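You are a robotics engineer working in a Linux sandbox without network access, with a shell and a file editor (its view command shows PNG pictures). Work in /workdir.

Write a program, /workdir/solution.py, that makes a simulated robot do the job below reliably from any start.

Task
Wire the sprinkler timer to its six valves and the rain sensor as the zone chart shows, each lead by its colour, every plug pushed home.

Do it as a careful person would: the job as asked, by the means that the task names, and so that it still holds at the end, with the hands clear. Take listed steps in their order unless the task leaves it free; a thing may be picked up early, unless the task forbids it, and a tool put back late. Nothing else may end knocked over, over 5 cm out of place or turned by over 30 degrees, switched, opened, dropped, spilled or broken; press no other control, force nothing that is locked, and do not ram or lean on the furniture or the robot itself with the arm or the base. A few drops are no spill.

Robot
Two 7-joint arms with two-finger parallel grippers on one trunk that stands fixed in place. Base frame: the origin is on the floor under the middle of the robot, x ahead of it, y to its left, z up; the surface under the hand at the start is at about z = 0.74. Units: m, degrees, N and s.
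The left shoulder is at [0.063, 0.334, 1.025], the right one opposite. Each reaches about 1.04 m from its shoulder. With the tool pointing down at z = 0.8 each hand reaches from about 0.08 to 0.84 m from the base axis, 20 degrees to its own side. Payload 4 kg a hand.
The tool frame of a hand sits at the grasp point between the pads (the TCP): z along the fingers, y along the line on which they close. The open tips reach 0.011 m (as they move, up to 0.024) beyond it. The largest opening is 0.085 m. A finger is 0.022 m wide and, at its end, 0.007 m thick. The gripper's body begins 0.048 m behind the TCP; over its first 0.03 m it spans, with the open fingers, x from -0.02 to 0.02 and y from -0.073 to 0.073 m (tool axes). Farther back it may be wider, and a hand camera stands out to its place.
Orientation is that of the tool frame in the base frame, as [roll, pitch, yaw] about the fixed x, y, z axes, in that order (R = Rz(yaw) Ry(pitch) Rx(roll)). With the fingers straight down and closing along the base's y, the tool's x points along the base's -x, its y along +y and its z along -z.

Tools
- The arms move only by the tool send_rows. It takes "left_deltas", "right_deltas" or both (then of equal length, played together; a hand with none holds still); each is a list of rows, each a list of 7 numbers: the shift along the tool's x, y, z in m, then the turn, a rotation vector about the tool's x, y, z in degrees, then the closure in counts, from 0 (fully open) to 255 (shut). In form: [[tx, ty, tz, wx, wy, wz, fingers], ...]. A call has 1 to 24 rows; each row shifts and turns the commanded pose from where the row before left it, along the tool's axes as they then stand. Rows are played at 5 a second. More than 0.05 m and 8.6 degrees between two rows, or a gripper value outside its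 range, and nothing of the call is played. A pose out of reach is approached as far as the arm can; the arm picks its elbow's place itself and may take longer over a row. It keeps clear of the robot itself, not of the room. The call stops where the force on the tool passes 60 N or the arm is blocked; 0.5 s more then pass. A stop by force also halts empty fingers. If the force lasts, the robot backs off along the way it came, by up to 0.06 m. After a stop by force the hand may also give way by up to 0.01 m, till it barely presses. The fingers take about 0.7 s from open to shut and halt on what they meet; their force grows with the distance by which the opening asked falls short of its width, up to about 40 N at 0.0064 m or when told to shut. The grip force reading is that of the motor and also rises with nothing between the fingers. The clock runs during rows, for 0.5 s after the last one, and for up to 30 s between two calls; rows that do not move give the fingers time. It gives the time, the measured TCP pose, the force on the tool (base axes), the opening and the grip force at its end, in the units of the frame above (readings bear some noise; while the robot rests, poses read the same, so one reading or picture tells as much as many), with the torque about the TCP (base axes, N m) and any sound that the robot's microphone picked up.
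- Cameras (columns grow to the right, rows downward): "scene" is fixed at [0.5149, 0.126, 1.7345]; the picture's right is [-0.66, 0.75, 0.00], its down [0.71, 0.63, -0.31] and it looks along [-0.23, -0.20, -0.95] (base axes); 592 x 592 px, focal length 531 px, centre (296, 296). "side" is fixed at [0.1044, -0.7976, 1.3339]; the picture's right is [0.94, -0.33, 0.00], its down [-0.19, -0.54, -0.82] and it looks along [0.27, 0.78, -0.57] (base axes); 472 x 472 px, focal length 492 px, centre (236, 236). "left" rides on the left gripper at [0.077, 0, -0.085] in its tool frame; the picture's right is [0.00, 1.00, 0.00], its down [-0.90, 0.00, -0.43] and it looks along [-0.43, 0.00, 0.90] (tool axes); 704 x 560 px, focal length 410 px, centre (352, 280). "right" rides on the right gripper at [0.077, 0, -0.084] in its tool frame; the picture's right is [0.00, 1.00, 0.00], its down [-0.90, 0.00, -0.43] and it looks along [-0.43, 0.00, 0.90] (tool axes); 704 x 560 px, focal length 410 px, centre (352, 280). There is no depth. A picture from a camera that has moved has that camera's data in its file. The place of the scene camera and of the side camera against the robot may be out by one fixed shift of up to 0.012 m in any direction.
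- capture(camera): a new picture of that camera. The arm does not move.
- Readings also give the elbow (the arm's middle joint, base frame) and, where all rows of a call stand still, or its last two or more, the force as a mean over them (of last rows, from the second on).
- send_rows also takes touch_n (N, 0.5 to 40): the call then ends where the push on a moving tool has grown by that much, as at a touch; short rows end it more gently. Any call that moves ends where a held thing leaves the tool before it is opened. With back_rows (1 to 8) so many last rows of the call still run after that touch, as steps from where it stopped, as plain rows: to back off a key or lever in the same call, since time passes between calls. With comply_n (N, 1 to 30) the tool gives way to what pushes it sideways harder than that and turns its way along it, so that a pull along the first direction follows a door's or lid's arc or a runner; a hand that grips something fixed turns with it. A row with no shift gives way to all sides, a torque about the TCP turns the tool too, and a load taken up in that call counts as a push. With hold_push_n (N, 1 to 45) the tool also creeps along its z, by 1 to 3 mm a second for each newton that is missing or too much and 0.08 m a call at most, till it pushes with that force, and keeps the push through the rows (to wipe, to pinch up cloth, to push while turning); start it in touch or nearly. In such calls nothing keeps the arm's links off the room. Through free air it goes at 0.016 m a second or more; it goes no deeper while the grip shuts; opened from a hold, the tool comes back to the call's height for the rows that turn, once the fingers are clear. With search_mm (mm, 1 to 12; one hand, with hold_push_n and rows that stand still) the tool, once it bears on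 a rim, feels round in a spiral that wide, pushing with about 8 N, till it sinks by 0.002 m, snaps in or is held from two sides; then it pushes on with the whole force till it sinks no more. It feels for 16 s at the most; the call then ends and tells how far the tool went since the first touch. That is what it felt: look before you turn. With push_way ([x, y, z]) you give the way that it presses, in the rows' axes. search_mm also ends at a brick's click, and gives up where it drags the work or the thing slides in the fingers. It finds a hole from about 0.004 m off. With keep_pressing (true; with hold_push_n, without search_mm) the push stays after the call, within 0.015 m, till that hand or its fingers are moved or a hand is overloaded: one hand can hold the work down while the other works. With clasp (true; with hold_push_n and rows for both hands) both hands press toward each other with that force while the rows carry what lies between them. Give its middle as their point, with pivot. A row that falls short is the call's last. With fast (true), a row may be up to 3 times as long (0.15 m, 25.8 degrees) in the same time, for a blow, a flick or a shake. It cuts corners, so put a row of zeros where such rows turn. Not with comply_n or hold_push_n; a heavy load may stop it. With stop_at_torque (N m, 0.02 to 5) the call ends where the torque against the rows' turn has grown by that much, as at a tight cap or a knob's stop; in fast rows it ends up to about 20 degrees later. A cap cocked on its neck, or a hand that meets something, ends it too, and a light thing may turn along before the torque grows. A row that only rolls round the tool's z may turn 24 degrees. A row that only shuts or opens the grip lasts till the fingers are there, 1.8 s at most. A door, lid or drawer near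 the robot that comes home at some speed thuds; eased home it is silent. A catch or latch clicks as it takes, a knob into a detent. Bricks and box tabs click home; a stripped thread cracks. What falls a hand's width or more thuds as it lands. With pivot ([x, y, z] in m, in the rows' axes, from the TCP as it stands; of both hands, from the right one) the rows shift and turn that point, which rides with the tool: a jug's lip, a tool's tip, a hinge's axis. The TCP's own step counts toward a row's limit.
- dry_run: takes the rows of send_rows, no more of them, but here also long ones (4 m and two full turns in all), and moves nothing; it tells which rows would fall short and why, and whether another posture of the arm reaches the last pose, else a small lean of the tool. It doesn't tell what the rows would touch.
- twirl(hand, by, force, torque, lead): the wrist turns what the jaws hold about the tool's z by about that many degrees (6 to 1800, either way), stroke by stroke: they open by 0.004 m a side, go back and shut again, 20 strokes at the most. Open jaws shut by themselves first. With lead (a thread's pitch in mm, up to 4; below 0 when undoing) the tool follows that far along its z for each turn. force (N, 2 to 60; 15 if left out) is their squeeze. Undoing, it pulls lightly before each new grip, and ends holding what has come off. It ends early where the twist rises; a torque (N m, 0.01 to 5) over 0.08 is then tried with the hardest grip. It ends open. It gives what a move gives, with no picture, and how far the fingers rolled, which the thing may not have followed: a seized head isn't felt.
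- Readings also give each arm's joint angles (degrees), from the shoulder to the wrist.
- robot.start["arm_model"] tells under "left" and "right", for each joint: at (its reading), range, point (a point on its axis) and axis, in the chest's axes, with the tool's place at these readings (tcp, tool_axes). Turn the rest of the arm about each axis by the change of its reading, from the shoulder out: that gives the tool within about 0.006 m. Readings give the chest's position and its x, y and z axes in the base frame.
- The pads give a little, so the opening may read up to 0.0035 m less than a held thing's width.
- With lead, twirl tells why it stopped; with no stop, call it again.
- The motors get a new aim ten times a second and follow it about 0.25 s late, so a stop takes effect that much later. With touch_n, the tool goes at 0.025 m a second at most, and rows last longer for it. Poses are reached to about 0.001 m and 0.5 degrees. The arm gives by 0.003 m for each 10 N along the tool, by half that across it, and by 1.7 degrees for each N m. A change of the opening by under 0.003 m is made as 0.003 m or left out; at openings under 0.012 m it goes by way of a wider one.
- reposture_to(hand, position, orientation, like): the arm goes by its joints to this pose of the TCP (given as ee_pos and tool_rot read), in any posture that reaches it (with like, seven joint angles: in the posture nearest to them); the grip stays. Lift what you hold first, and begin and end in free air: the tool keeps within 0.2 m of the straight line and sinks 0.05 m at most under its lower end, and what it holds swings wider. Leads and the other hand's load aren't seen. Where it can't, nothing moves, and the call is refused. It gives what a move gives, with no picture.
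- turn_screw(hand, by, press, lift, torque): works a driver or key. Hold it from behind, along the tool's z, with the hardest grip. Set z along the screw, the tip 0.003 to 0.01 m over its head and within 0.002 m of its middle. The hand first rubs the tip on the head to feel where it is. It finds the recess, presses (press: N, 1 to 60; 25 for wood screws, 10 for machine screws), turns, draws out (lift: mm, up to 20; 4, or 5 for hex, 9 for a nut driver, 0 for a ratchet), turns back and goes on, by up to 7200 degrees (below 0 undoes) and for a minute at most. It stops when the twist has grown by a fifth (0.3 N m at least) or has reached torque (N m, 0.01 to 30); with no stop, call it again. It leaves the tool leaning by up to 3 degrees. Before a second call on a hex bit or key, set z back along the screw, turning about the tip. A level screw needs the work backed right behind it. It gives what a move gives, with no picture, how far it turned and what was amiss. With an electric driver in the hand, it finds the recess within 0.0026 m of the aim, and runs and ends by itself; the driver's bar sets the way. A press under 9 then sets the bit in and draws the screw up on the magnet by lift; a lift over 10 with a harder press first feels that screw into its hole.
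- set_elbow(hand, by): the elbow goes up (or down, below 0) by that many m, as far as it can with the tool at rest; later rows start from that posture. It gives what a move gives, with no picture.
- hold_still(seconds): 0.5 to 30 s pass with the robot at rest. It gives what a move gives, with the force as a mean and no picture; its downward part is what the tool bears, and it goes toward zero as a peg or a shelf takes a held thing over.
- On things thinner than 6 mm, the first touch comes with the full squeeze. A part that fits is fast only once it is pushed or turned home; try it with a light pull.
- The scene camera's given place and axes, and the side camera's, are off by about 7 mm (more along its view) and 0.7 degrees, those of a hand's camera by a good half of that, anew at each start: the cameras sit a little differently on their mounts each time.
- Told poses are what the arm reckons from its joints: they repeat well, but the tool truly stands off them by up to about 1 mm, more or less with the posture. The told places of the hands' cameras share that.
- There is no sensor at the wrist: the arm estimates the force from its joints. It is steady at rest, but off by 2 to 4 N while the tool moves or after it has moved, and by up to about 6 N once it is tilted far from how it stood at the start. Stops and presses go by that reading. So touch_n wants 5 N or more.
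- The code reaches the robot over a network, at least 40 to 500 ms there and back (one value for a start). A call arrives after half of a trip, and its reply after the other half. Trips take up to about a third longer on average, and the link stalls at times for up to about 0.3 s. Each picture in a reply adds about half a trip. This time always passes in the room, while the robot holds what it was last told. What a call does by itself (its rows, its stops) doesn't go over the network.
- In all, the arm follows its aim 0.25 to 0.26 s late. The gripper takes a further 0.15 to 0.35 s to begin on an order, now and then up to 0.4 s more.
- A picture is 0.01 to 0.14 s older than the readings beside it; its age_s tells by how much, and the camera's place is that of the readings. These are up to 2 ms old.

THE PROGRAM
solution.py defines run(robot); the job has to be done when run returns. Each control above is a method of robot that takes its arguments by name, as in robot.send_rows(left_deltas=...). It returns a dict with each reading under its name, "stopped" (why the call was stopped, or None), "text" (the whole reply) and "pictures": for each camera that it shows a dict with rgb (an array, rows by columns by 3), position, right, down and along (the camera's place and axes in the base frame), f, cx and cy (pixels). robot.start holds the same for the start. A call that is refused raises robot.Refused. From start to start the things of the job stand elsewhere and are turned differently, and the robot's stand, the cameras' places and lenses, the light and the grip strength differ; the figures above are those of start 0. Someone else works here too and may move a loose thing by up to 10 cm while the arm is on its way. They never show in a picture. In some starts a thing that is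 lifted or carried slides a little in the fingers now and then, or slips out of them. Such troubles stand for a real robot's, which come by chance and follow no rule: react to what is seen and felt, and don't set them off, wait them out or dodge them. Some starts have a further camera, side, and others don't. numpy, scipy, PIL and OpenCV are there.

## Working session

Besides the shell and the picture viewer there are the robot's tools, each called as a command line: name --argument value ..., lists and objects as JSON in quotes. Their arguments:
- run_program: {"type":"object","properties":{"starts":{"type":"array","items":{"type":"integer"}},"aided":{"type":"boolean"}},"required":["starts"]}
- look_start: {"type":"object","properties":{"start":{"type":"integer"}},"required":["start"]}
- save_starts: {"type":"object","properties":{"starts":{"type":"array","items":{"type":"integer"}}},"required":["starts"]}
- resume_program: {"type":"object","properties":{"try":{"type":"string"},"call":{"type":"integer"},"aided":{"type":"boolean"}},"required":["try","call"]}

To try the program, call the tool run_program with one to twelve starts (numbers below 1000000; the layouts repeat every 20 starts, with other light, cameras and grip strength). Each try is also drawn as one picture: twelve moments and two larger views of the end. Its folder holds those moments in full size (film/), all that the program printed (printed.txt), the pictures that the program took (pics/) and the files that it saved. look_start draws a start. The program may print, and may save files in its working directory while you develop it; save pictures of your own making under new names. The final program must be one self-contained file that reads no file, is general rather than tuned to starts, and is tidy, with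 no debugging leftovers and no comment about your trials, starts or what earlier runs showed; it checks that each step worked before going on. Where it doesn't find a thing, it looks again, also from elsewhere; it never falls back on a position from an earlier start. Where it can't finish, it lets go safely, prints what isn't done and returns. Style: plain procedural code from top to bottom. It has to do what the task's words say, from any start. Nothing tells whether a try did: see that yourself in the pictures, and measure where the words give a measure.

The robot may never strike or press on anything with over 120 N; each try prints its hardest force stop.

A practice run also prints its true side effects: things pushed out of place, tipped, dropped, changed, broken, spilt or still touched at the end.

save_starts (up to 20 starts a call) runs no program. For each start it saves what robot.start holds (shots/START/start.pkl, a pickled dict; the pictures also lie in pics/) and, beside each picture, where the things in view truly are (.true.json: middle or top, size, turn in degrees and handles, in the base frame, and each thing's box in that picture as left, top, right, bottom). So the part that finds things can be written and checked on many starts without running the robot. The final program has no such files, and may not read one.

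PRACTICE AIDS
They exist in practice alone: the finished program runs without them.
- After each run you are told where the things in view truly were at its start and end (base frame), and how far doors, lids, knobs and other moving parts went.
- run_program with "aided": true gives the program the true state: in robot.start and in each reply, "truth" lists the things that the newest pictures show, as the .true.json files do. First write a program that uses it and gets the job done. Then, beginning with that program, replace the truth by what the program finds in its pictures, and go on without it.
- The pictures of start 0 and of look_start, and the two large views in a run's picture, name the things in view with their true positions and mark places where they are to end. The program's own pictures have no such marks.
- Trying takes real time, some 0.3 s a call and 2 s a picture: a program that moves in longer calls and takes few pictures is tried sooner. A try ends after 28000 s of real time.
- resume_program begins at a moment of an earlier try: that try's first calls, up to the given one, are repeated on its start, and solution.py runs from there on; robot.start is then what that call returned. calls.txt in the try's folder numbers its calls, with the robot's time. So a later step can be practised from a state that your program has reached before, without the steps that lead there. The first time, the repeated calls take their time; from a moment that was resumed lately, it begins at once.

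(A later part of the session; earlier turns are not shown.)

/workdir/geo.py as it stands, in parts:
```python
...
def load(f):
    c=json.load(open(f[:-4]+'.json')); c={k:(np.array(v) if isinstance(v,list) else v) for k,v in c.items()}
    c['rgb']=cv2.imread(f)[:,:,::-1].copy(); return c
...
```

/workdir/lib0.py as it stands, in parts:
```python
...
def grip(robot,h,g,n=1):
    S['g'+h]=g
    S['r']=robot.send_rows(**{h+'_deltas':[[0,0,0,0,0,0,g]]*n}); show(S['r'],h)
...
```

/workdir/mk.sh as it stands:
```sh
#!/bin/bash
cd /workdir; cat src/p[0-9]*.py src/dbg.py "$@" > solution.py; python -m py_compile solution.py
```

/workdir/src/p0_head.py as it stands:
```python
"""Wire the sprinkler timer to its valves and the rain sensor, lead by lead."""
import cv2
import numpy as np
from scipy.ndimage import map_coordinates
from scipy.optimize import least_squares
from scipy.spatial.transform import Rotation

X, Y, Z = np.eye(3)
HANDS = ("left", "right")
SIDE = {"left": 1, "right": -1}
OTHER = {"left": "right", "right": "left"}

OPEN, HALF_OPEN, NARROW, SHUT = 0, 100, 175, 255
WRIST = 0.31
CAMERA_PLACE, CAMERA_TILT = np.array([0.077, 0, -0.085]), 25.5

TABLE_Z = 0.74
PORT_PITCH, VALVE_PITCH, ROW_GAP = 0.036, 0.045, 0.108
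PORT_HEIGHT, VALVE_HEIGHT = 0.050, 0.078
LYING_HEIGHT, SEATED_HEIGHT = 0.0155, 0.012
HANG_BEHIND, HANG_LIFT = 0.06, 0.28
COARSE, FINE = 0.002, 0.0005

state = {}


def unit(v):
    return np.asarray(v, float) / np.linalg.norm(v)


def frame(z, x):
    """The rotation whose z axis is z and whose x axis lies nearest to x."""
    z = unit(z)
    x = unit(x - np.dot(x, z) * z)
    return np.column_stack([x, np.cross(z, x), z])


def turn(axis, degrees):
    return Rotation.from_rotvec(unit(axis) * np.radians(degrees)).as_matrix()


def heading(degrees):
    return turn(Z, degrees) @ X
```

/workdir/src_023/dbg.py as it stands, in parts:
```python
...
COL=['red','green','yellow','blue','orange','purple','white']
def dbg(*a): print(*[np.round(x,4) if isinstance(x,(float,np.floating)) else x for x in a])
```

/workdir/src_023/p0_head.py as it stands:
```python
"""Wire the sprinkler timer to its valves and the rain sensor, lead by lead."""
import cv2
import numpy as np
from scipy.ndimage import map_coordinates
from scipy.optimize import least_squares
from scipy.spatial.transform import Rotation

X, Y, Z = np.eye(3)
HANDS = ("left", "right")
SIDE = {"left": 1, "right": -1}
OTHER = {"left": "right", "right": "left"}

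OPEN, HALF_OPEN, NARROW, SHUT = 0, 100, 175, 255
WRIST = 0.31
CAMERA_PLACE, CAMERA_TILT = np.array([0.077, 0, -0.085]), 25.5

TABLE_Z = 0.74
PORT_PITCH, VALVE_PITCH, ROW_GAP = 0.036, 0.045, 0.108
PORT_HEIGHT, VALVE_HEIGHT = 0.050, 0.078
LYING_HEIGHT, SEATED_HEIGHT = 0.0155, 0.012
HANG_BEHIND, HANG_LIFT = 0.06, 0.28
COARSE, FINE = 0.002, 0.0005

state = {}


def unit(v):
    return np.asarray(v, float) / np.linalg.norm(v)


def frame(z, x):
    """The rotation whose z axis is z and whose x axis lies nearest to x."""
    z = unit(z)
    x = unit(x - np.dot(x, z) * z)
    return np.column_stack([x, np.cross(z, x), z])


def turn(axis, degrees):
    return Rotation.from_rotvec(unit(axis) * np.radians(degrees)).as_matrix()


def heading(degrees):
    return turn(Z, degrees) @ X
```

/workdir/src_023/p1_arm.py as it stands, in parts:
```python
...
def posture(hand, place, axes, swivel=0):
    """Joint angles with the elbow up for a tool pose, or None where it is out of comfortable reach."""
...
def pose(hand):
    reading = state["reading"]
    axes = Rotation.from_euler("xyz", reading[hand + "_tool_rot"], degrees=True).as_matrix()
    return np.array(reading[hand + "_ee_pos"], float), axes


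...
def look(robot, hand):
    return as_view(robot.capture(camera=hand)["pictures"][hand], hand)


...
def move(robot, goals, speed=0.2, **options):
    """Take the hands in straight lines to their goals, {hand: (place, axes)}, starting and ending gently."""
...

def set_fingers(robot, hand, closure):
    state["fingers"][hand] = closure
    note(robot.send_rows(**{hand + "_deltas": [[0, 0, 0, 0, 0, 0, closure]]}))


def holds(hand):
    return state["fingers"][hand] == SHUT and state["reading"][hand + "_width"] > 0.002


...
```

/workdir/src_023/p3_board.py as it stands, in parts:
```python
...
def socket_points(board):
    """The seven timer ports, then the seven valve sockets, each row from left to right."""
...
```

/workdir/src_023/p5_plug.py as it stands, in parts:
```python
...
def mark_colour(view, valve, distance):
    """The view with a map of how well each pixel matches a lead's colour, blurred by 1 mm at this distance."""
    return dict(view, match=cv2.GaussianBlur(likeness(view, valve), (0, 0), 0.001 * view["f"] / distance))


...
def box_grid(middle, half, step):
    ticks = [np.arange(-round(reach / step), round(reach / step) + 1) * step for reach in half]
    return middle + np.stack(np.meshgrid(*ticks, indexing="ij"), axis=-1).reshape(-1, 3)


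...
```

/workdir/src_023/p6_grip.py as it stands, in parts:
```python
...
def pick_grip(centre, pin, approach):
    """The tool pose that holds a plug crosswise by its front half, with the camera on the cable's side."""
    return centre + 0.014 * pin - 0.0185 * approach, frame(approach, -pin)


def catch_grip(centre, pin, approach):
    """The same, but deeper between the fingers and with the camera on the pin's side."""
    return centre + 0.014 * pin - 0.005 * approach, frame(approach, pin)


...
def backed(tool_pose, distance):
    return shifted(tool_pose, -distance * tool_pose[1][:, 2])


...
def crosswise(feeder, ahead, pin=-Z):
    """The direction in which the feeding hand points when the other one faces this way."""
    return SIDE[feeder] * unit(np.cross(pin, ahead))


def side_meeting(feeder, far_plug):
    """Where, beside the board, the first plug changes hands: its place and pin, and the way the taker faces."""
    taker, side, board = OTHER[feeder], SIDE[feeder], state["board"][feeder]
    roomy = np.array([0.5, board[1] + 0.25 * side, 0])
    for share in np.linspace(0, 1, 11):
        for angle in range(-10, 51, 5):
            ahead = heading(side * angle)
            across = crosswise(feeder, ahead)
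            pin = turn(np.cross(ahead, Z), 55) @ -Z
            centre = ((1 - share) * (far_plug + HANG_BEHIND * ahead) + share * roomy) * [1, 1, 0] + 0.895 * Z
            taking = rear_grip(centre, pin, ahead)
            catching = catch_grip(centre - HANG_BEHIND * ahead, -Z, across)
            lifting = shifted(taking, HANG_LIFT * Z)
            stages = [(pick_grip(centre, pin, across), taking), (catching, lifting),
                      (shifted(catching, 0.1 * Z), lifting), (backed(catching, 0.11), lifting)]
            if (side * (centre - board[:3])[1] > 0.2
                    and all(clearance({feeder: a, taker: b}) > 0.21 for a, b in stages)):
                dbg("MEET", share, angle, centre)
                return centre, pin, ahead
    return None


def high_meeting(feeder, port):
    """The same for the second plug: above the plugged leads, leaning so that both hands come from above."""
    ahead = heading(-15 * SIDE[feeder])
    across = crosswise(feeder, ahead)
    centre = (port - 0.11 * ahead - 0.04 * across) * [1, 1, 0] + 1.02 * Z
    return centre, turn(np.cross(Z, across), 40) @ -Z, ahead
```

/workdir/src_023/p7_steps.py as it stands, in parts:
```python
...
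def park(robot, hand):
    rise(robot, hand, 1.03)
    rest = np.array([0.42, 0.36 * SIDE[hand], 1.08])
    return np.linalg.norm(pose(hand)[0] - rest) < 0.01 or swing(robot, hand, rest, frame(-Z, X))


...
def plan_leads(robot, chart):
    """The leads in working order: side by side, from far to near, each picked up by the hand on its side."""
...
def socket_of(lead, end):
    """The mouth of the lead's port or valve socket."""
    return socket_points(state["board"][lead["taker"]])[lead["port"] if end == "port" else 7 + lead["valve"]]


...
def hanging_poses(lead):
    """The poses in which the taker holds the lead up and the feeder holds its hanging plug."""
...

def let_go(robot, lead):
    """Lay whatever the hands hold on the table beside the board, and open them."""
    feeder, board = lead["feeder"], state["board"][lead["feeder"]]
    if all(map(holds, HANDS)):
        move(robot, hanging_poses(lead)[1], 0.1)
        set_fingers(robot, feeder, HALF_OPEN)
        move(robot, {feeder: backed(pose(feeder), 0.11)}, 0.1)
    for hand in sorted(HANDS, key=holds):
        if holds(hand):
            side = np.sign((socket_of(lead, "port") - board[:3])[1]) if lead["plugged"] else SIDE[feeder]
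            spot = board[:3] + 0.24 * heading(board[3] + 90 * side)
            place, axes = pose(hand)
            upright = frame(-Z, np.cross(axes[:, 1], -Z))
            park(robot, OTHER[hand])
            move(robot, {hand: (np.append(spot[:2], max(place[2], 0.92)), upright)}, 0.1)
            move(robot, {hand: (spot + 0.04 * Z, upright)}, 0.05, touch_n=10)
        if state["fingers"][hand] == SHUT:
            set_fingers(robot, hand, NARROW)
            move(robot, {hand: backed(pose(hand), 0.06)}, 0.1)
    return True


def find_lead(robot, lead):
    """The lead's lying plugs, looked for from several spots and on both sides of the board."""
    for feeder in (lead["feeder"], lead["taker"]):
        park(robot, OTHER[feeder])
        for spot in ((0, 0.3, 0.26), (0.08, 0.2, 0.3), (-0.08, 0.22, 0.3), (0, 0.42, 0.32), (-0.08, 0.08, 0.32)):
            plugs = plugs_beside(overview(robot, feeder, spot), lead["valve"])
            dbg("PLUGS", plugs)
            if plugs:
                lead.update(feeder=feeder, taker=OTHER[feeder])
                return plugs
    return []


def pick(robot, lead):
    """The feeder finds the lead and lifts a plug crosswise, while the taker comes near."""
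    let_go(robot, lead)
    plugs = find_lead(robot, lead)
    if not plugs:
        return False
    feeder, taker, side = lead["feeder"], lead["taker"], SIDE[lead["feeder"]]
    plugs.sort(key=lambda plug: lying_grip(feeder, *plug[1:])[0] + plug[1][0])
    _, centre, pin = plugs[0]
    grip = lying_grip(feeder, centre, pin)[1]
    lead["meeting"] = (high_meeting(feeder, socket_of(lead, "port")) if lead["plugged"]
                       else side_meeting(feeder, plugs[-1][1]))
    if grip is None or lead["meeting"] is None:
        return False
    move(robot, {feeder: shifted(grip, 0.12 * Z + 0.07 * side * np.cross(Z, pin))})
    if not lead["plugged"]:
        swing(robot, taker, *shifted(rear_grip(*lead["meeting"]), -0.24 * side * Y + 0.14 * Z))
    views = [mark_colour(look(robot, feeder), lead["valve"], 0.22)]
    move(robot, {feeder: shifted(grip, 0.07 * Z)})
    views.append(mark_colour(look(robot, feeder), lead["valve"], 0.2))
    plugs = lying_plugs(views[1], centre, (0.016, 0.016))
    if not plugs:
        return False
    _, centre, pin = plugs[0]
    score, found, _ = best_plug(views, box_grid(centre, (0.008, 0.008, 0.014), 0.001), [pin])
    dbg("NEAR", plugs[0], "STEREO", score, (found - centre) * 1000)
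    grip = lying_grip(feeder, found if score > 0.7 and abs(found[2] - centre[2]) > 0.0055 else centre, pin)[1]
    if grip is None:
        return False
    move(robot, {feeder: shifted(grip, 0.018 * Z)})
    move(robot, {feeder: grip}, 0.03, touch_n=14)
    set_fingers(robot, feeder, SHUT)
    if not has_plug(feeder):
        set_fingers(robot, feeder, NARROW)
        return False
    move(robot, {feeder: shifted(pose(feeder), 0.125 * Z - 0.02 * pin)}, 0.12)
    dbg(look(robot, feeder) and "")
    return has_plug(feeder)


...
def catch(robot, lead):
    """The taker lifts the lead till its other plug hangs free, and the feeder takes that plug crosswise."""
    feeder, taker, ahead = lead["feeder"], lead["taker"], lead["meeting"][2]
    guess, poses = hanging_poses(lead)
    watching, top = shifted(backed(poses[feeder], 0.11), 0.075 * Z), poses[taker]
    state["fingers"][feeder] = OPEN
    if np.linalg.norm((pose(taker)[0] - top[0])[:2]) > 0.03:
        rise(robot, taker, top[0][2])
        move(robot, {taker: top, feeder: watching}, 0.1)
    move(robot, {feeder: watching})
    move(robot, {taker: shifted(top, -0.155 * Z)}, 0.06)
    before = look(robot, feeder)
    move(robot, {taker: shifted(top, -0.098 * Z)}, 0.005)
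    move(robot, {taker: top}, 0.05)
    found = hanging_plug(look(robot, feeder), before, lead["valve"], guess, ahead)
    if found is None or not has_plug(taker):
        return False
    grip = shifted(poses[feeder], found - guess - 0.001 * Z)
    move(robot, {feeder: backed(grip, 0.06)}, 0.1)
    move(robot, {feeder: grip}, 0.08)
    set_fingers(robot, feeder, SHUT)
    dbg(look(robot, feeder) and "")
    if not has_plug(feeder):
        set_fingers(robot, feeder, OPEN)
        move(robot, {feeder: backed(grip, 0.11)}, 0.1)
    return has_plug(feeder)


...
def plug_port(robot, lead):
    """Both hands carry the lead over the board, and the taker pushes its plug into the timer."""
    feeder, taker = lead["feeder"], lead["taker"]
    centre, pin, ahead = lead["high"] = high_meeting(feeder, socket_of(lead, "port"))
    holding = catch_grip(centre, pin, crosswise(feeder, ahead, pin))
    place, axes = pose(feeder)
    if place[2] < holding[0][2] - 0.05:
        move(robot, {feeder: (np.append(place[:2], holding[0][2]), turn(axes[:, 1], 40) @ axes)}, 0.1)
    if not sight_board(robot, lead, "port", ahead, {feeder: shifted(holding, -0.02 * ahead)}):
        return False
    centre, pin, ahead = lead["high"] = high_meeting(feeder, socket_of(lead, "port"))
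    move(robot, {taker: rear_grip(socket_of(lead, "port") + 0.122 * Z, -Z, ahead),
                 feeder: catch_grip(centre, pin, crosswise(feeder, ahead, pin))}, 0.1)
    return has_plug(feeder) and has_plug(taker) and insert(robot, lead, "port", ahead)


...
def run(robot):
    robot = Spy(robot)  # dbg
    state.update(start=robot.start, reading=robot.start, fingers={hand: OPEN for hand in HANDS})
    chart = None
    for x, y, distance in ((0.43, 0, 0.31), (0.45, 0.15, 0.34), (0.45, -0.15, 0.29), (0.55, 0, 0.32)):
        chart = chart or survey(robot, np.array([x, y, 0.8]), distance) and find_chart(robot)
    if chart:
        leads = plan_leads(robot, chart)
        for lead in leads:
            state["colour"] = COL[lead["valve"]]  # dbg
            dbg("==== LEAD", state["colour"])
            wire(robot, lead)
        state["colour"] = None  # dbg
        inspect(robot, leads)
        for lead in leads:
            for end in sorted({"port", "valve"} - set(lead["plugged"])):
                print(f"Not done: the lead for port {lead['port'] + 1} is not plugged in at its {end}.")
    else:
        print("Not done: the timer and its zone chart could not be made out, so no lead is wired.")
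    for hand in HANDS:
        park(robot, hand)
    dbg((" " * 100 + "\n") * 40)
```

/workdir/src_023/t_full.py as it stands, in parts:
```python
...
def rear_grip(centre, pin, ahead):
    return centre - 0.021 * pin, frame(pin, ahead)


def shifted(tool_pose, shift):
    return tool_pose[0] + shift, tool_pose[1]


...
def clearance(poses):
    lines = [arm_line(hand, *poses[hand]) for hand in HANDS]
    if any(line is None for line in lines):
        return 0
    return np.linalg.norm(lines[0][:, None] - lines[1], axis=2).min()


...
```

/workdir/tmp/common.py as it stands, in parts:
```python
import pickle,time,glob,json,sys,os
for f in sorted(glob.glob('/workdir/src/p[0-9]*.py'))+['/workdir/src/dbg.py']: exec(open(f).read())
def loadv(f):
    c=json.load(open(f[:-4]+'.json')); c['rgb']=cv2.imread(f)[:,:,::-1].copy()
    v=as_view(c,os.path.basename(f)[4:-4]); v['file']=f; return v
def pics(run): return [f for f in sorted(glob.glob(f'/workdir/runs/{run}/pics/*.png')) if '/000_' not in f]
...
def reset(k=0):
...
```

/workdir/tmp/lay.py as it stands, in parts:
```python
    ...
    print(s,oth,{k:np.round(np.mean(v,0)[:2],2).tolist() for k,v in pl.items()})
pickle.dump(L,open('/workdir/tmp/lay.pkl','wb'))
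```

```bash
cd /workdir; cat > tmp/feas.py <<'E'
exec(open('/workdir/tmp/common.py').read())
reset(0)
def ok(feeder,centre,angle,tilt=55):
    taker,side=OTHER[feeder],SIDE[feeder]
    ahead = heading(side * angle)
    across = crosswise(feeder, ahead)
    pin = turn(np.cross(ahead, Z), tilt) @ -Z
    taking = rear_grip(centre, pin, ahead)
    catching = catch_grip(centre - HANG_BEHIND * ahead, -Z, across)
    lifting = shifted(taking, HANG_LIFT * Z)
    stages = [(pick_grip(centre, pin, across), taking), (catching, lifting),
              (shifted(catching, 0.1 * Z), lifting), (backed(catching, 0.11), lifting)]
    return all(clearance({feeder: a, taker: b}) > 0.21 for a, b in stages)
print(state['start']['arm_model']['right']['point'])
for y in np.arange(0.12,0.47,0.03):
    row=[]
    for x in np.arange(0.32,0.68,0.04):
        a=[a for a in range(-10,66,5) if ok('left',np.array([x,y,0.895]),a)]
        row.append('%3d..%2d'%(a[0],a[-1]) if a else '   -   ')
    print('%.2f'%y,' '.join(row))
print('    ',' '.join('%7.2f'%x for x in np.arange(0.32,0.68,0.04)))
E
time python tmp/feas.py
```

```text
[[0.06, -0.33, -0.1284], [0.0627, -0.3347, 0.0], [0.1387, -0.2988, 0.1929], [0.2141, -0.2519, 0.3838], [0.3998, -0.3398, 0.3478], [0.493, -0.3871, 0.3306], [0.4932, -0.387, 0.1631]]
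0.12    -       -     -5.. 0  -5.. 5  -5..10  -5..20 -10..25 -10..30  -5..30
0.15    -       -       -      0.. 5   0..15  -5..20  -5..30  -5..35  -5..35
0.18    -       -       -      5..10   5..15   0..20   0..30   0..35  -5..35
0.21    -       -       -     10..10  10..20   5..25   5..30   0..40   0..40
0.24    -       -       -     15..15  15..20  10..25  10..35   5..40   5..45
0.27    -       -       -     20..20  20..25  15..30  10..35  10..45  15..45
0.30    -       -       -     25..25  20..30  20..35  15..40  15..45  20..50
0.33    -       -       -     30..30  25..30  20..35  20..45  25..50  30..50
0.36    -       -       -       -     30..35  25..40  25..45  35..55  45..55
0.39    -       -       -       -     35..40  30..45  35..50  50..55    -   
0.42    -       -       -       -     40..45  40..50  55..55    -       -   
0.45    -       -       -     45..45  50..50    -       -       -       -   
        0.32    0.36    0.40    0.44    0.48    0.52    0.56    0.60    0.64
real	0m16.796s
user	0m16.858s
sys	0m0.064s
```

```bash
cd /workdir; for d in runs/021_start1* runs/023_start1*; do python - $d <<'E'
import sys,re,numpy as np
L=open(sys.argv[1]+'/printed.txt').read().split('\n'); lead=step=None; out=[]; sc=[]
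for l in L:
    if l.startswith('==== LEAD'): lead=l.split()[2]
    if l.startswith('-- '): step=l.split()[1]
    if l.startswith('FOLLOW'):
        v=[float(x) for x in re.findall(r'-?\d+\.?\d*(?:e-?\d+)?',l)]; sc.append(v[0])
        if np.hypot(v[1],v[2])>2.2 or abs(v[4])>0.7: out.append((lead,step[5:],round(v[1]),round(v[2]),round(v[4],1)))
print(sys.argv[1][-3:],'min score %.2f'%min(sc),out[:8])
E
done; grep -h DANGLE runs/023_start1*/printed.txt | awk '{print $2, $(NF-2), $NF}' | tr -d '[]' | sort -n | awk '{printf "%s | ", $0} END{print ""}' | cut -c1-1800
```

```text
105 min score 0.00 [('red', 'valve', 117, -40, -2.7), ('yellow', 'valve', 140, -87, -2.7)]
106 min score 0.00 [('red', 'valve', 130, 68, -2.7)]
107 min score 0.00 [('white', 'valve', 128, 46, -1.2), ('red', 'valve', 128, 46, -1.2), ('yellow', 'valve', 137, -21, -1.2)]
108 min score 0.00 [('red', 'valve', 126, 86, 0.3)]
109 min score 0.32 []
110 min score 0.47 []
111 min score 0.50 []
112 min score 0.46 []
113 min score 0.48 []
114 min score 0.60 []
115 min score 0.43 []
116 min score 0.22 [('white', 'port', -65, -86, 26.1), ('white', 'port', -64, -89, 25.7), ('white', 'port', -63, -81, 25.2), ('white', 'port', -65, -86, 26.1), ('white', 'port', -65, -89, 25.7), ('white', 'port', -64, -81, 25.3), ('red', 'port', -36, -66, 12.7)]
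117 min score 0.55 []
118 min score 0.52 []
119 min score 0.49 []
120 min score 0.55 []
0.2262 -37. -30. | 0.3748 -17. -26. | 0.4875 38. -30. | 0.6015 -35. 9. | 0.6042 -35. 8. | 0.8978 -11. -5. | 0.9156 -3. -6. | 0.9163 -14. -4. | 0.9171 -12. -3. | 0.9187 -3. -3. | 0.9294 -4. -10. | 0.9436 -9. -7. | 0.9571 -4. -2. | 0.958 -13. -9. | 0.9593 -4. -5. | 0.9606 -3. -3. | 0.9628 0. -5. | 0.9753 -3. -6. | 0.9778 -5. -7. | 0.9801 -4. -8. | 0.9808 -2. -5. | 0.9822 -5. -14. | 0.9844 -10. -11. | 0.9861 -6. -3. | 0.9867 -3. 10. | 0.991 -1. -4. | 0.9913 -9. -11. | 0.9914 -7. -11. | 0.9924 3. 10. | 0.9925 2. 7. | 0.9939 -4. -5. | 0.9943 -4. 4. | 0.9946 -1. -2. | 0.9947 2. 7. | 0.9952 -2. 4. | 0.9953 -1. 1. | 0.9955 -3. 9. | 0.9955 -4. 4. | 0.9955 2. -4. | 0.996 -2. -2. | 0.9961 4. -5. | 0.9962 -1. -1. | 0.9962 1. -6. | 0.9964 -1. 5. | 0.9965 -3. -5. | 0.9968 -2. -4. | 0.9968 1. -2. | 0.9974 0. 1. | 0.9975 -1. 2. | 0.9976 -2. -4. | 0.9977 -2. -3. | 0.9977 2. -3. | 0.9978 -1. 3. | 0.9978 0. 10. | 0.9979 -1. -3. | 0.9979 -1. 7. | 0.9979 -2. 0. | 0.9981 -3. 4. | 0.9982 -1. -5. | 0.9982 -4. 4. | 0.9983 -2. -5. | 0.9983 -2. 6. | 0.9983 1. -3. | 0.9984 -1. 1. | 0.9984 -2. -4. | 0.9984 -4. 1. | 0.9984 0. -3. | 0.9984 0. 5. | 0.9985 -2. 4. | 0.9985 -2. 7. | 0.9985 -3. 7. | 0.9987 -2. 2. | 0.9987 -3. -1. | 0.9987 -3. -5. | 0.9988 -1. -2. | 0.9988 -4. 7. | 0.999 -1. -1. | 0.999 -5. -7. | 0.999 0. 9. | 0.999 3. -5. | 0.9991 -2. -1. | 0.9991 -3. 5. | 0.9991 -4. 4. | 0.9992 -1. 6. | 0.9992 -2. -6. | 0.9994 0. -3. | 0.9994 0. -6. | 0.9995 -3. -4. | 
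```

```bash
cd /workdir; python - <<'E'
import re
def sub(f,a,b):
    s=open(f).read(); assert s.count(a)==1,(f,a,s.count(a)); open(f,'w').write(s.replace(a,b))
sub('src/p0_head.py','HANG_BEHIND, HANG_LIFT = 0.06, 0.28\n','HANG_BEHIND, HANG_LIFT = 0.06, 0.28\nLOOP_REACH = 0.2\n')
sub('src/p1_arm.py','''def set_fingers(''','''def lift(robot, hand, goal, speed=0.05):
    """Raise a hand to a goal; if it feels a pull on the way, as from a snagged lead, it comes back down."""
    start = pose(hand)
    if move(robot, {hand: goal}, speed, touch_n=11):
        return True
    move(robot, {hand: start}, 0.05)
    return False


def set_fingers(''')
s=open('src/p6_grip.py').read()
a=s.index('def side_meeting'); b=s.index('def high_meeting')
s=s[:a]+'''def loop_overlap(point):
    """How far a point lies, seen from above, within the reach of the loops that the wired leads make."""
    sockets = socket_points(state["board"]["left"])
    middles = [(sockets[lead["port"]] + sockets[7 + lead["valve"]]) / 2
               for lead in state["leads"] if len(lead["plugged"]) == 2]
    return max([0] + [LOOP_REACH - np.hypot(*(point - middle)[:2]) for middle in middles])


def side_meeting(feeder, far_plug):
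    """Where, beside the board, the first plug changes hands: its place and pin, and the way the taker faces.

    The other plug is to hang clear of the loops, near where it lies, with room for both arms."""
    taker, side = OTHER[feeder], SIDE[feeder]
    spots = box_grid(np.array([0.46, state["board"][feeder][1] + 0.28 * side, 0.895]), (0.15, 0.06, 0), 0.015)
    for spot in sorted(spots, key=lambda spot: np.hypot(*(spot - far_plug)[:2]) + 10 * loop_overlap(spot)):
        for angle in range(-10, 46, 5):
            ahead = heading(side * angle)
            across = crosswise(feeder, ahead)
            centre, pin = spot + HANG_BEHIND * ahead, turn(np.cross(ahead, Z), 55) @ -Z
            taking, catching = rear_grip(centre, pin, ahead), catch_grip(spot, -Z, across)
            lifting = shifted(taking, HANG_LIFT * Z)
            stages = [(pick_grip(centre, pin, across), taking), (catching, lifting),
                      (shifted(catching, 0.1 * Z), lifting), (backed(catching, 0.11), lifting)]
            if all(clearance({feeder: a, taker: b}) > 0.21 for a, b in stages):
                dbg("MEET", angle, centre, spot - far_plug, loop_overlap(spot))
                return centre, pin, ahead
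    return None


'''+s[b:]
open('src/p6_grip.py','w').write(s)

f='src/p7_steps.py'
s=open(f).read()
a=s.index('def let_go'); b=s.index('def find_lead')
s=s[:a]+'''def lay_down(robot, lead, hand):
    """Bring the plug in this hand down on the table beside the board, leaning as far as the arm's reach asks."""
    board, port = state["board"][hand], socket_of(lead, "port")
    side = np.sign(port[1] - board[1]) if lead["plugged"] else SIDE[lead["feeder"]]
    spot = board[:3] + [0.05, 0.23 * side, 0.035]
    outward = spot - state["start"]["arm_model"][hand]["point"][1]
    for lean in range(0, 61, 10):
        down = turn(np.cross(outward, Z), lean) @ -Z
        axes = frame(down, np.cross(pose(hand)[1][:, 1], down))
        above = np.append(spot[:2], max(pose(hand)[0][2], 0.92))
        if posture(hand, above, axes) is not None:
            break
    park(robot, OTHER[hand])
    move(robot, {hand: (above, axes)}, 0.1)
    move(robot, {hand: (spot, axes)}, 0.08, touch_n=11)


def let_go(robot, lead):
    """Lay whatever the hands hold on the table, and open them."""
    feeder = lead["feeder"]
    if all(map(holds, HANDS)):
        move(robot, hanging_poses(lead)[1], 0.1)
        set_fingers(robot, feeder, HALF_OPEN)
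        move(robot, {feeder: backed(pose(feeder), 0.11)}, 0.1)
    for hand in sorted(HANDS, key=holds):
        if holds(hand):
            lay_down(robot, lead, hand)
        if state["fingers"][hand] == SHUT:
            set_fingers(robot, hand, NARROW)
            move(robot, {hand: backed(pose(hand), 0.06)}, 0.1)


'''+s[b:]
open(f,'w').write(s)
sub(f,'''    move(robot, {feeder: shifted(grip, 0.12 * Z + 0.07 * side * np.cross(Z, pin))})
''','''    outward = loop_overlap(grip[0]) * side * Y
    move(robot, {feeder: shifted(grip, outward + 0.15 * Z + 0.07 * side * np.cross(Z, pin))})
''')
sub(f,'''    views = [mark_colour(look(robot, feeder), lead["valve"], 0.22)]
    move(robot, {feeder: shifted(grip, 0.07 * Z)})
''','''    views = [mark_colour(look(robot, feeder), lead["valve"], 0.26)]
    for way in (outward, 0):
        if not move(robot, {feeder: shifted(grip, way + 0.07 * Z)}, 0.05, touch_n=12):
            return False
''')
sub(f,'''score, (found - centre) * 1000)''','''score, found is not None and (found - centre) * 1000)''')
sub(f,'''    if grip is None:
        return False
    move(robot, {feeder: shifted(grip, 0.018 * Z)})
''','''    if grip is None or not move(robot, {feeder: shifted(grip, 0.018 * Z)}, 0.05, touch_n=12):
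        return False
''')
sub(f,'''0.125 * Z - 0.02 * pin)}''','''outward + 0.125 * Z - 0.02 * pin)}''')
sub(f,'''"""The feeder finds the lead and lifts a plug crosswise, while the taker comes near."""''','''"""The feeder finds the lead and lifts a plug crosswise, coming and going on the outer side of any loop."""''')
sub(f,'''    move(robot, {taker: shifted(top, -0.155 * Z)}, 0.06)
    before = look(robot, feeder)
    move(robot, {taker: shifted(top, -0.098 * Z)}, 0.005)
    move(robot, {taker: top}, 0.05)
''','''    if not lift(robot, taker, shifted(top, -0.155 * Z)):
        return False
    before = look(robot, feeder)
    if not (lift(robot, taker, shifted(top, -0.098 * Z), 0.005) and lift(robot, taker, top)):
        return False
''')
sub(f,'''    if place[2] < holding[0][2] - 0.05:
        move(robot, {feeder: (np.append(place[:2], holding[0][2]), turn(axes[:, 1], 40) @ axes)}, 0.1)
''','''    raised = np.append(place[:2], holding[0][2]), turn(axes[:, 1], 40) @ axes
    if place[2] < holding[0][2] - 0.05 and not lift(robot, feeder, raised):
        move(robot, {feeder: backed(pose(feeder), 0.05)}, 0.05)
        return False
''')
sub(f,'''        leads = plan_leads(robot, chart)
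''','''        leads = state["leads"] = plan_leads(robot, chart)
''')
E
./mk.sh
cat > tmp/feas2.py <<'E'
exec(open('/workdir/tmp/common.py').read())
L=pickle.load(open('/workdir/tmp/lay.pkl','rb'))
B={9:(.3558,-.1343,-6.9),10:(.4387,-.073,.4),11:(.4785,-.0343,-3.6),12:(.3962,.0177,4.7),13:(.383,-.1424,1.6),14:(.4527,-.0351,6.4),15:(.4023,-.1389,-4.9),16:(.4636,.0738,-3.4),17:(.3667,-.0362,-.9),18:(.3622,.0053,4.3),19:(.3993,-.1491,-.8),0:(.4171,-.0921,.4),5:(.4587,-.1468,5.2)}
for s,b in B.items():
    reset(s); state['board']={h:np.array([b[0],b[1],.74,b[2]]) for h in HANDS}; state['leads']=[]
    pl={}
    for t in L[s]:
        if t['name'].endswith(' plug'): pl.setdefault(t['name'].split()[0],[]).append(np.array(t['centre']))
    far={k:max(v,key=lambda c:c[0]) for k,v in pl.items()}; far['purple']=far['green']+[.068,0,0]; far['blue']=far['white']+[.068,0,0]
    print('layout',s,b)
    for name in 'purple green orange blue white red yellow'.split():
        v=COL.index(name); t=time.time(); print('  %-7s'%name,end='')
        side_meeting('right' if name in('purple','green','orange') else 'left',far[name])
        if time.time()-t>1.5: print('     slow',time.time()-t)
        state['leads'].append(dict(port=[1,4,0,5,2,3,6].index(v),valve=v,plugged=[1,2]))
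E
python tmp/feas2.py
```

```text
layout 9 (0.3558, -0.1343, -6.9)
  purple MEET 35 [ 0.5091 -0.4037  0.895 ] [0.002  0.0027 0.14  ] 0
  green  MEET 45 [ 0.4274 -0.4267  0.895 ] [-0.005  -0.0123  0.14  ] 0
  orange MEET 45 [ 0.4274 -0.4267  0.895 ] [ 0.063  -0.0093  0.14  ] 0
  blue   MEET -5 [0.5498 0.1255 0.895 ] [0.01   0.0247 0.14  ] 0
  white  MEET 0 [0.475  0.1607 0.895 ] [0.003  0.0547 0.14  ] 0
  red    MEET 5 [0.4298 0.1809 0.895 ] [0.026  0.0737 0.14  ] 0
  yellow MEET 5 [0.4298 0.1809 0.895 ] [0.094  0.0777 0.14  ] 0
layout 10 (0.4387, -0.073, 0.4)
  purple MEET 20 [ 0.5464 -0.3435  0.895 ] [ 0.001 -0.007  0.14 ] 0
  green  MEET 30 [ 0.467 -0.353  0.895] [-0.006 -0.007  0.14 ] 0
  orange MEET 35 [ 0.4491 -0.3574  0.895 ] [ 0.047 -0.017  0.14 ] 0
     slow 2.015139579772949
  blue   MEET 0 [0.61  0.192 0.895] [0.029 0.044 0.14 ] 0
  white  MEET 5 [0.5348 0.2272 0.895 ] [0.022 0.074 0.14 ] 0.0005
  red    MEET 15 [0.443  0.2375 0.895 ] [0.    0.073 0.14 ] 0
  yellow MEET 15 [0.443  0.2375 0.895 ] [0.068 0.073 0.14 ] 0
     slow 1.566391944885254
layout 11 (0.4785, -0.0343, -3.6)
  purple MEET 15 [ 0.623  -0.2848  0.895 ] [ 0.002  -0.0023  0.14  ] 0
  green  MEET 15 [ 0.548  -0.2998  0.895 ] [-0.005  -0.0173  0.14  ] 0
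  orange MEET 20 [ 0.4714 -0.2898  0.895 ] [-0.012  -0.0043  0.14  ] 0.0005
  blue   MEET 10 [0.6541 0.2411 0.895 ] [0.013  0.0327 0.14  ] 0.0005
  white  MEET 10 [0.5941 0.2711 0.895 ] [0.021  0.0627 0.14  ] 0
  red    MEET 15 [0.503  0.2762 0.895 ] [-0.001   0.0617  0.14  ] 0
  yellow MEET 20 [0.4414 0.2662 0.895 ] [0.007  0.0457 0.14  ] 0
layout 12 (0.3962, 0.0177, 4.7)
  purple MEET 5 [ 0.5798 -0.2375  0.895 ] [ 0.004  -0.0053  0.14  ] 0
  green  MEET 10 [ 0.5041 -0.2427  0.895 ] [-0.003  -0.0053  0.14  ] 0
  orange MEET 20 [ 0.4414 -0.2678  0.895 ] [ 0.005  -0.0193  0.14  ] 0
  blue   MEET 5 [0.5948 0.2579 0.895 ] [ 0.002  -0.0023  0.14  ] 0
  white  MEET 20 [0.5314 0.3182 0.895 ] [0.01   0.0427 0.14  ] 0
  red    MEET 25 [0.4844 0.3381 0.895 ] [0.033  0.0567 0.14  ] 0
  yellow MEET 35 [0.4491 0.3621 0.895 ] [0.071  0.0707 0.14  ] 0
layout 13 (0.383, -0.1424, 1.6)
  purple MEET 35 [ 0.4941 -0.4118  0.895 ] [-0.007  -0.0044  0.14  ] 0
  green  MEET 45 [ 0.4274 -0.4348  0.895 ] [ 0.001  -0.0194  0.14  ] 0
  orange MEET 45 [ 0.4274 -0.4348  0.895 ] [ 0.069  -0.0234  0.14  ] 0
  blue   MEET -10 [0.5641 0.1122 0.895 ] [0.025  0.0276 0.14  ] 0
  white  MEET 0 [0.49   0.1526 0.895 ] [0.018  0.0576 0.14  ] 0
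  red    MEET 5 [0.4148 0.1728 0.895 ] [0.011  0.0736 0.14  ] 0
  yellow MEET 5 [0.4148 0.1728 0.895 ] [0.079  0.0746 0.14  ] 0
layout 14 (0.4527, -0.0351, 6.4)
  purple MEET 15 [ 0.578  -0.3006  0.895 ] [0.004  0.0019 0.14  ] 0
  green  MEET 20 [ 0.5014 -0.3056  0.895 ] [-0.003   0.0019  0.14  ] 0
  orange MEET 25 [ 0.4394 -0.2955  0.895 ] [0.005  0.0199 0.14  ] 0
  blue   MEET 5 [0.6248 0.2351 0.895 ] [0.025  0.0329 0.14  ] 0
  white  MEET 10 [0.5491 0.2703 0.895 ] [0.018  0.0629 0.14  ] 0
  red    MEET 20 [0.4564 0.2804 0.895 ] [-0.004   0.0629  0.14  ] 0
  yellow MEET 20 [0.4564 0.2804 0.895 ] [0.064  0.0629 0.14  ] 0
     slow 1.7947378158569336
layout 15 (0.4023, -0.1389, -4.9)
  purple MEET 35 [ 0.4941 -0.4083  0.895 ] [-0.003  -0.0009  0.14  ] 0
  green  MEET 45 [ 0.4274 -0.4313  0.895 ] [ 0.005  -0.0159  0.14  ] 0
  orange MEET 45 [ 0.4274 -0.4313  0.895 ] [ 0.073  -0.0179  0.14  ] 0
  blue   MEET -5 [0.5648 0.1359 0.895 ] [0.013  0.0391 0.14  ] 0
  white  MEET 0 [0.505  0.1561 0.895 ] [0.021  0.0541 0.14  ] 0.0007
  red    MEET 5 [0.4148 0.1613 0.895 ] [-0.001   0.0511  0.14  ] 0
  yellow MEET 5 [0.4148 0.1613 0.895 ] [0.067  0.0471 0.14  ] 0
layout 16 (0.4636, 0.0738, -3.4)
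  purple MEET -5 [ 0.5648 -0.156   0.895 ] [0.     0.0008 0.14  ] 0
  green  MEET 5 [ 0.4898 -0.1814  0.895 ] [-0.007  -0.0142  0.14  ] 0
  orange MEET 5 [ 0.4298 -0.1814  0.895 ] [ 0.001  -0.0062  0.14  ] 0
  blue   MEET 40 [0.551  0.4074 0.895 ] [-0.035   0.0718  0.14  ] 0.0006
  white  MEET 35 [0.4791 0.4032 0.895 ] [-0.042   0.0718  0.14  ] 0
  red    MEET 40 [0.446  0.4074 0.895 ] [-0.004   0.0718  0.14  ] 0
  yellow MEET 40 [0.446  0.4074 0.895 ] [0.064  0.0718 0.14  ] 0
     slow 2.146414041519165
layout 17 (0.3667, -0.0362, -0.9)
  purple MEET 20 [ 0.5014 -0.2917  0.895 ] [-0.007   0.0018  0.14  ] 0
  green  MEET 25 [ 0.4544 -0.3116  0.895 ] [ 0.016  -0.0132  0.14  ] 0
  orange MEET 25 [ 0.4544 -0.3116  0.895 ] [ 0.084  -0.0142  0.14  ] 0
     slow 2.4795610904693604
  blue   MEET 5 [0.5648 0.219  0.895 ] [0.015  0.0128 0.14  ] 0
  white  MEET 10 [0.5191 0.2542 0.895 ] [0.038  0.0428 0.14  ] 0
  red    MEET 25 [0.4394 0.2992 0.895 ] [0.031  0.0698 0.14  ] 0
  yellow MEET 25 [0.4394 0.2992 0.895 ] [0.099  0.0668 0.14  ] 0
     slow 1.5626845359802246
layout 18 (0.3622, 0.0053, 4.3)
  purple MEET 10 [ 0.5041 -0.2401  0.895 ] [-0.002  -0.0047  0.14  ] 0
  green  MEET 20 [ 0.4414 -0.2652  0.895 ] [ 0.006  -0.0197  0.14  ] 0
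  orange MEET 20 [ 0.4414 -0.2652  0.895 ] [ 0.074  -0.0207  0.14  ] 0
     slow 1.8167483806610107
  blue   MEET 10 [0.5491 0.2657 0.895 ] [0.012  0.0153 0.14  ] 0
  white  MEET 20 [0.5014 0.3058 0.895 ] [0.035  0.0453 0.14  ] 0
  red    MEET 30 [0.452  0.3303 0.895 ] [0.058  0.0593 0.14  ] 0
  yellow MEET 30 [0.452  0.3303 0.895 ] [0.126  0.0583 0.14  ] 0
     slow 1.7318711280822754
layout 19 (0.3993, -0.1491, -0.8)
  purple MEET 35 [ 0.4791 -0.4185  0.895 ] [-0.003  -0.0021  0.14  ] 0
  green  MEET 45 [ 0.4424 -0.4415  0.895 ] [ 0.035  -0.0171  0.14  ] 0
  orange MEET 45 [ 0.4424 -0.4415  0.895 ] [ 0.103  -0.0221  0.14  ] 0
     slow 2.2770018577575684
  blue   MEET -5 [0.5498 0.1257 0.895 ] [0.013  0.0309 0.14  ] 0
  white  MEET -5 [0.5048 0.1407 0.895 ] [0.036  0.0459 0.14  ] 0
  red    MEET 0 [0.4    0.1459 0.895 ] [-0.001   0.0479  0.14  ] 0
  yellow MEET 0 [0.4    0.1459 0.895 ] [0.067  0.0499 0.14  ] 0
layout 0 (0.4171, -0.0921, 0.4)
  purple MEET 25 [ 0.5744 -0.3525  0.895 ] [ 0.006  -0.0011  0.14  ] 0
  green  MEET 30 [ 0.497  -0.3721  0.895 ] [-0.001  -0.0161  0.14  ] 0
  orange MEET 35 [ 0.4491 -0.3765  0.895 ] [ 0.022  -0.0121  0.14  ] 0
  blue   MEET -5 [0.6098 0.1527 0.895 ] [0.009  0.0189 0.14  ] 0
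  white  MEET 0 [0.565  0.1879 0.895 ] [0.032  0.0489 0.14  ] 0
  red    MEET 15 [0.458  0.2334 0.895 ] [-0.005   0.0799  0.14  ] 0
  yellow MEET 15 [0.428  0.2334 0.895 ] [0.033  0.0799 0.14  ] 0
layout 5 (0.4587, -0.1468, 5.2)
  purple MEET 40 [ 0.551  -0.4054  0.895 ] [0.004  0.0082 0.14  ] 0
  green  MEET 40 [ 0.476  -0.4354  0.895 ] [-0.003  -0.0218  0.14  ] 0
  orange MEET 40 [ 0.446  -0.4204  0.895 ] [ 0.035  -0.0068  0.14  ] 0
  blue   MEET -10 [0.5941 0.1228 0.895 ] [0.013  0.0492 0.14  ] 0
  white  MEET -5 [0.5498 0.143  0.895 ] [0.036  0.0642 0.14  ] 0
  red    MEET 0 [0.415  0.1332 0.895 ] [-0.031   0.0472  0.14  ] 0
  yellow MEET -5 [0.3848 0.113  0.895 ] [0.007  0.0312 0.14  ] 0
```

```bash
cd /workdir; sed -i 's/for angle in range(-10, 46, 5):/for angle in range(-10, 41, 5):/' src/p6_grip.py; ./mk.sh; python tmp/feas2.py | grep -E "layout|MEET 40|slow"
```

```text
layout 9 (0.3558, -0.1343, -6.9)
  green  MEET 40 [ 0.461  -0.4079  0.895 ] [0.025  0.0027 0.14  ] 0
  orange MEET 40 [ 0.461  -0.4079  0.895 ] [0.093  0.0057 0.14  ] 0
     slow 2.9767467975616455
     slow 1.601041316986084
layout 10 (0.4387, -0.073, 0.4)
     slow 2.2202308177948
     slow 2.0677433013916016
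layout 11 (0.4785, -0.0343, -3.6)
layout 12 (0.3962, 0.0177, 4.7)
     slow 1.681053876876831
layout 13 (0.383, -0.1424, 1.6)
  green  MEET 40 [ 0.461 -0.431  0.895] [ 0.031  -0.0194  0.14  ] 0
  orange MEET 40 [ 0.461 -0.431  0.895] [ 0.099  -0.0234  0.14  ] 0
     slow 2.945819854736328
layout 14 (0.4527, -0.0351, 6.4)
     slow 2.236297607421875
layout 15 (0.4023, -0.1389, -4.9)
  green  MEET 40 [ 0.461  -0.4275  0.895 ] [ 0.035  -0.0159  0.14  ] 0
  orange MEET 40 [ 0.461  -0.4275  0.895 ] [ 0.103  -0.0179  0.14  ] 0
     slow 3.0770044326782227
layout 16 (0.4636, 0.0738, -3.4)
  blue   MEET 40 [0.551  0.4074 0.895 ] [-0.035   0.0718  0.14  ] 0.0006
  red    MEET 40 [0.446  0.4074 0.895 ] [-0.004   0.0718  0.14  ] 0
  yellow MEET 40 [0.446  0.4074 0.895 ] [0.064  0.0718 0.14  ] 0
     slow 2.5271036624908447
layout 17 (0.3667, -0.0362, -0.9)
     slow 3.315298080444336
     slow 1.8822963237762451
layout 18 (0.3622, 0.0053, 4.3)
     slow 2.199859619140625
     slow 2.010462999343872
layout 19 (0.3993, -0.1491, -0.8)
  green  MEET 40 [ 0.461  -0.4377  0.895 ] [ 0.05   -0.0171  0.14  ] 0
  orange MEET 40 [ 0.461  -0.4377  0.895 ] [ 0.118  -0.0221  0.14  ] 0
     slow 3.0580496788024902
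layout 0 (0.4171, -0.0921, 0.4)
     slow 1.5658392906188965
layout 5 (0.4587, -0.1468, 5.2)
  purple MEET 40 [ 0.551  -0.4054  0.895 ] [0.004  0.0082 0.14  ] 0
  green  MEET 40 [ 0.476  -0.4354  0.895 ] [-0.003  -0.0218  0.14  ] 0
  orange MEET 40 [ 0.446  -0.4204  0.895 ] [ 0.035  -0.0068  0.14  ] 0
```

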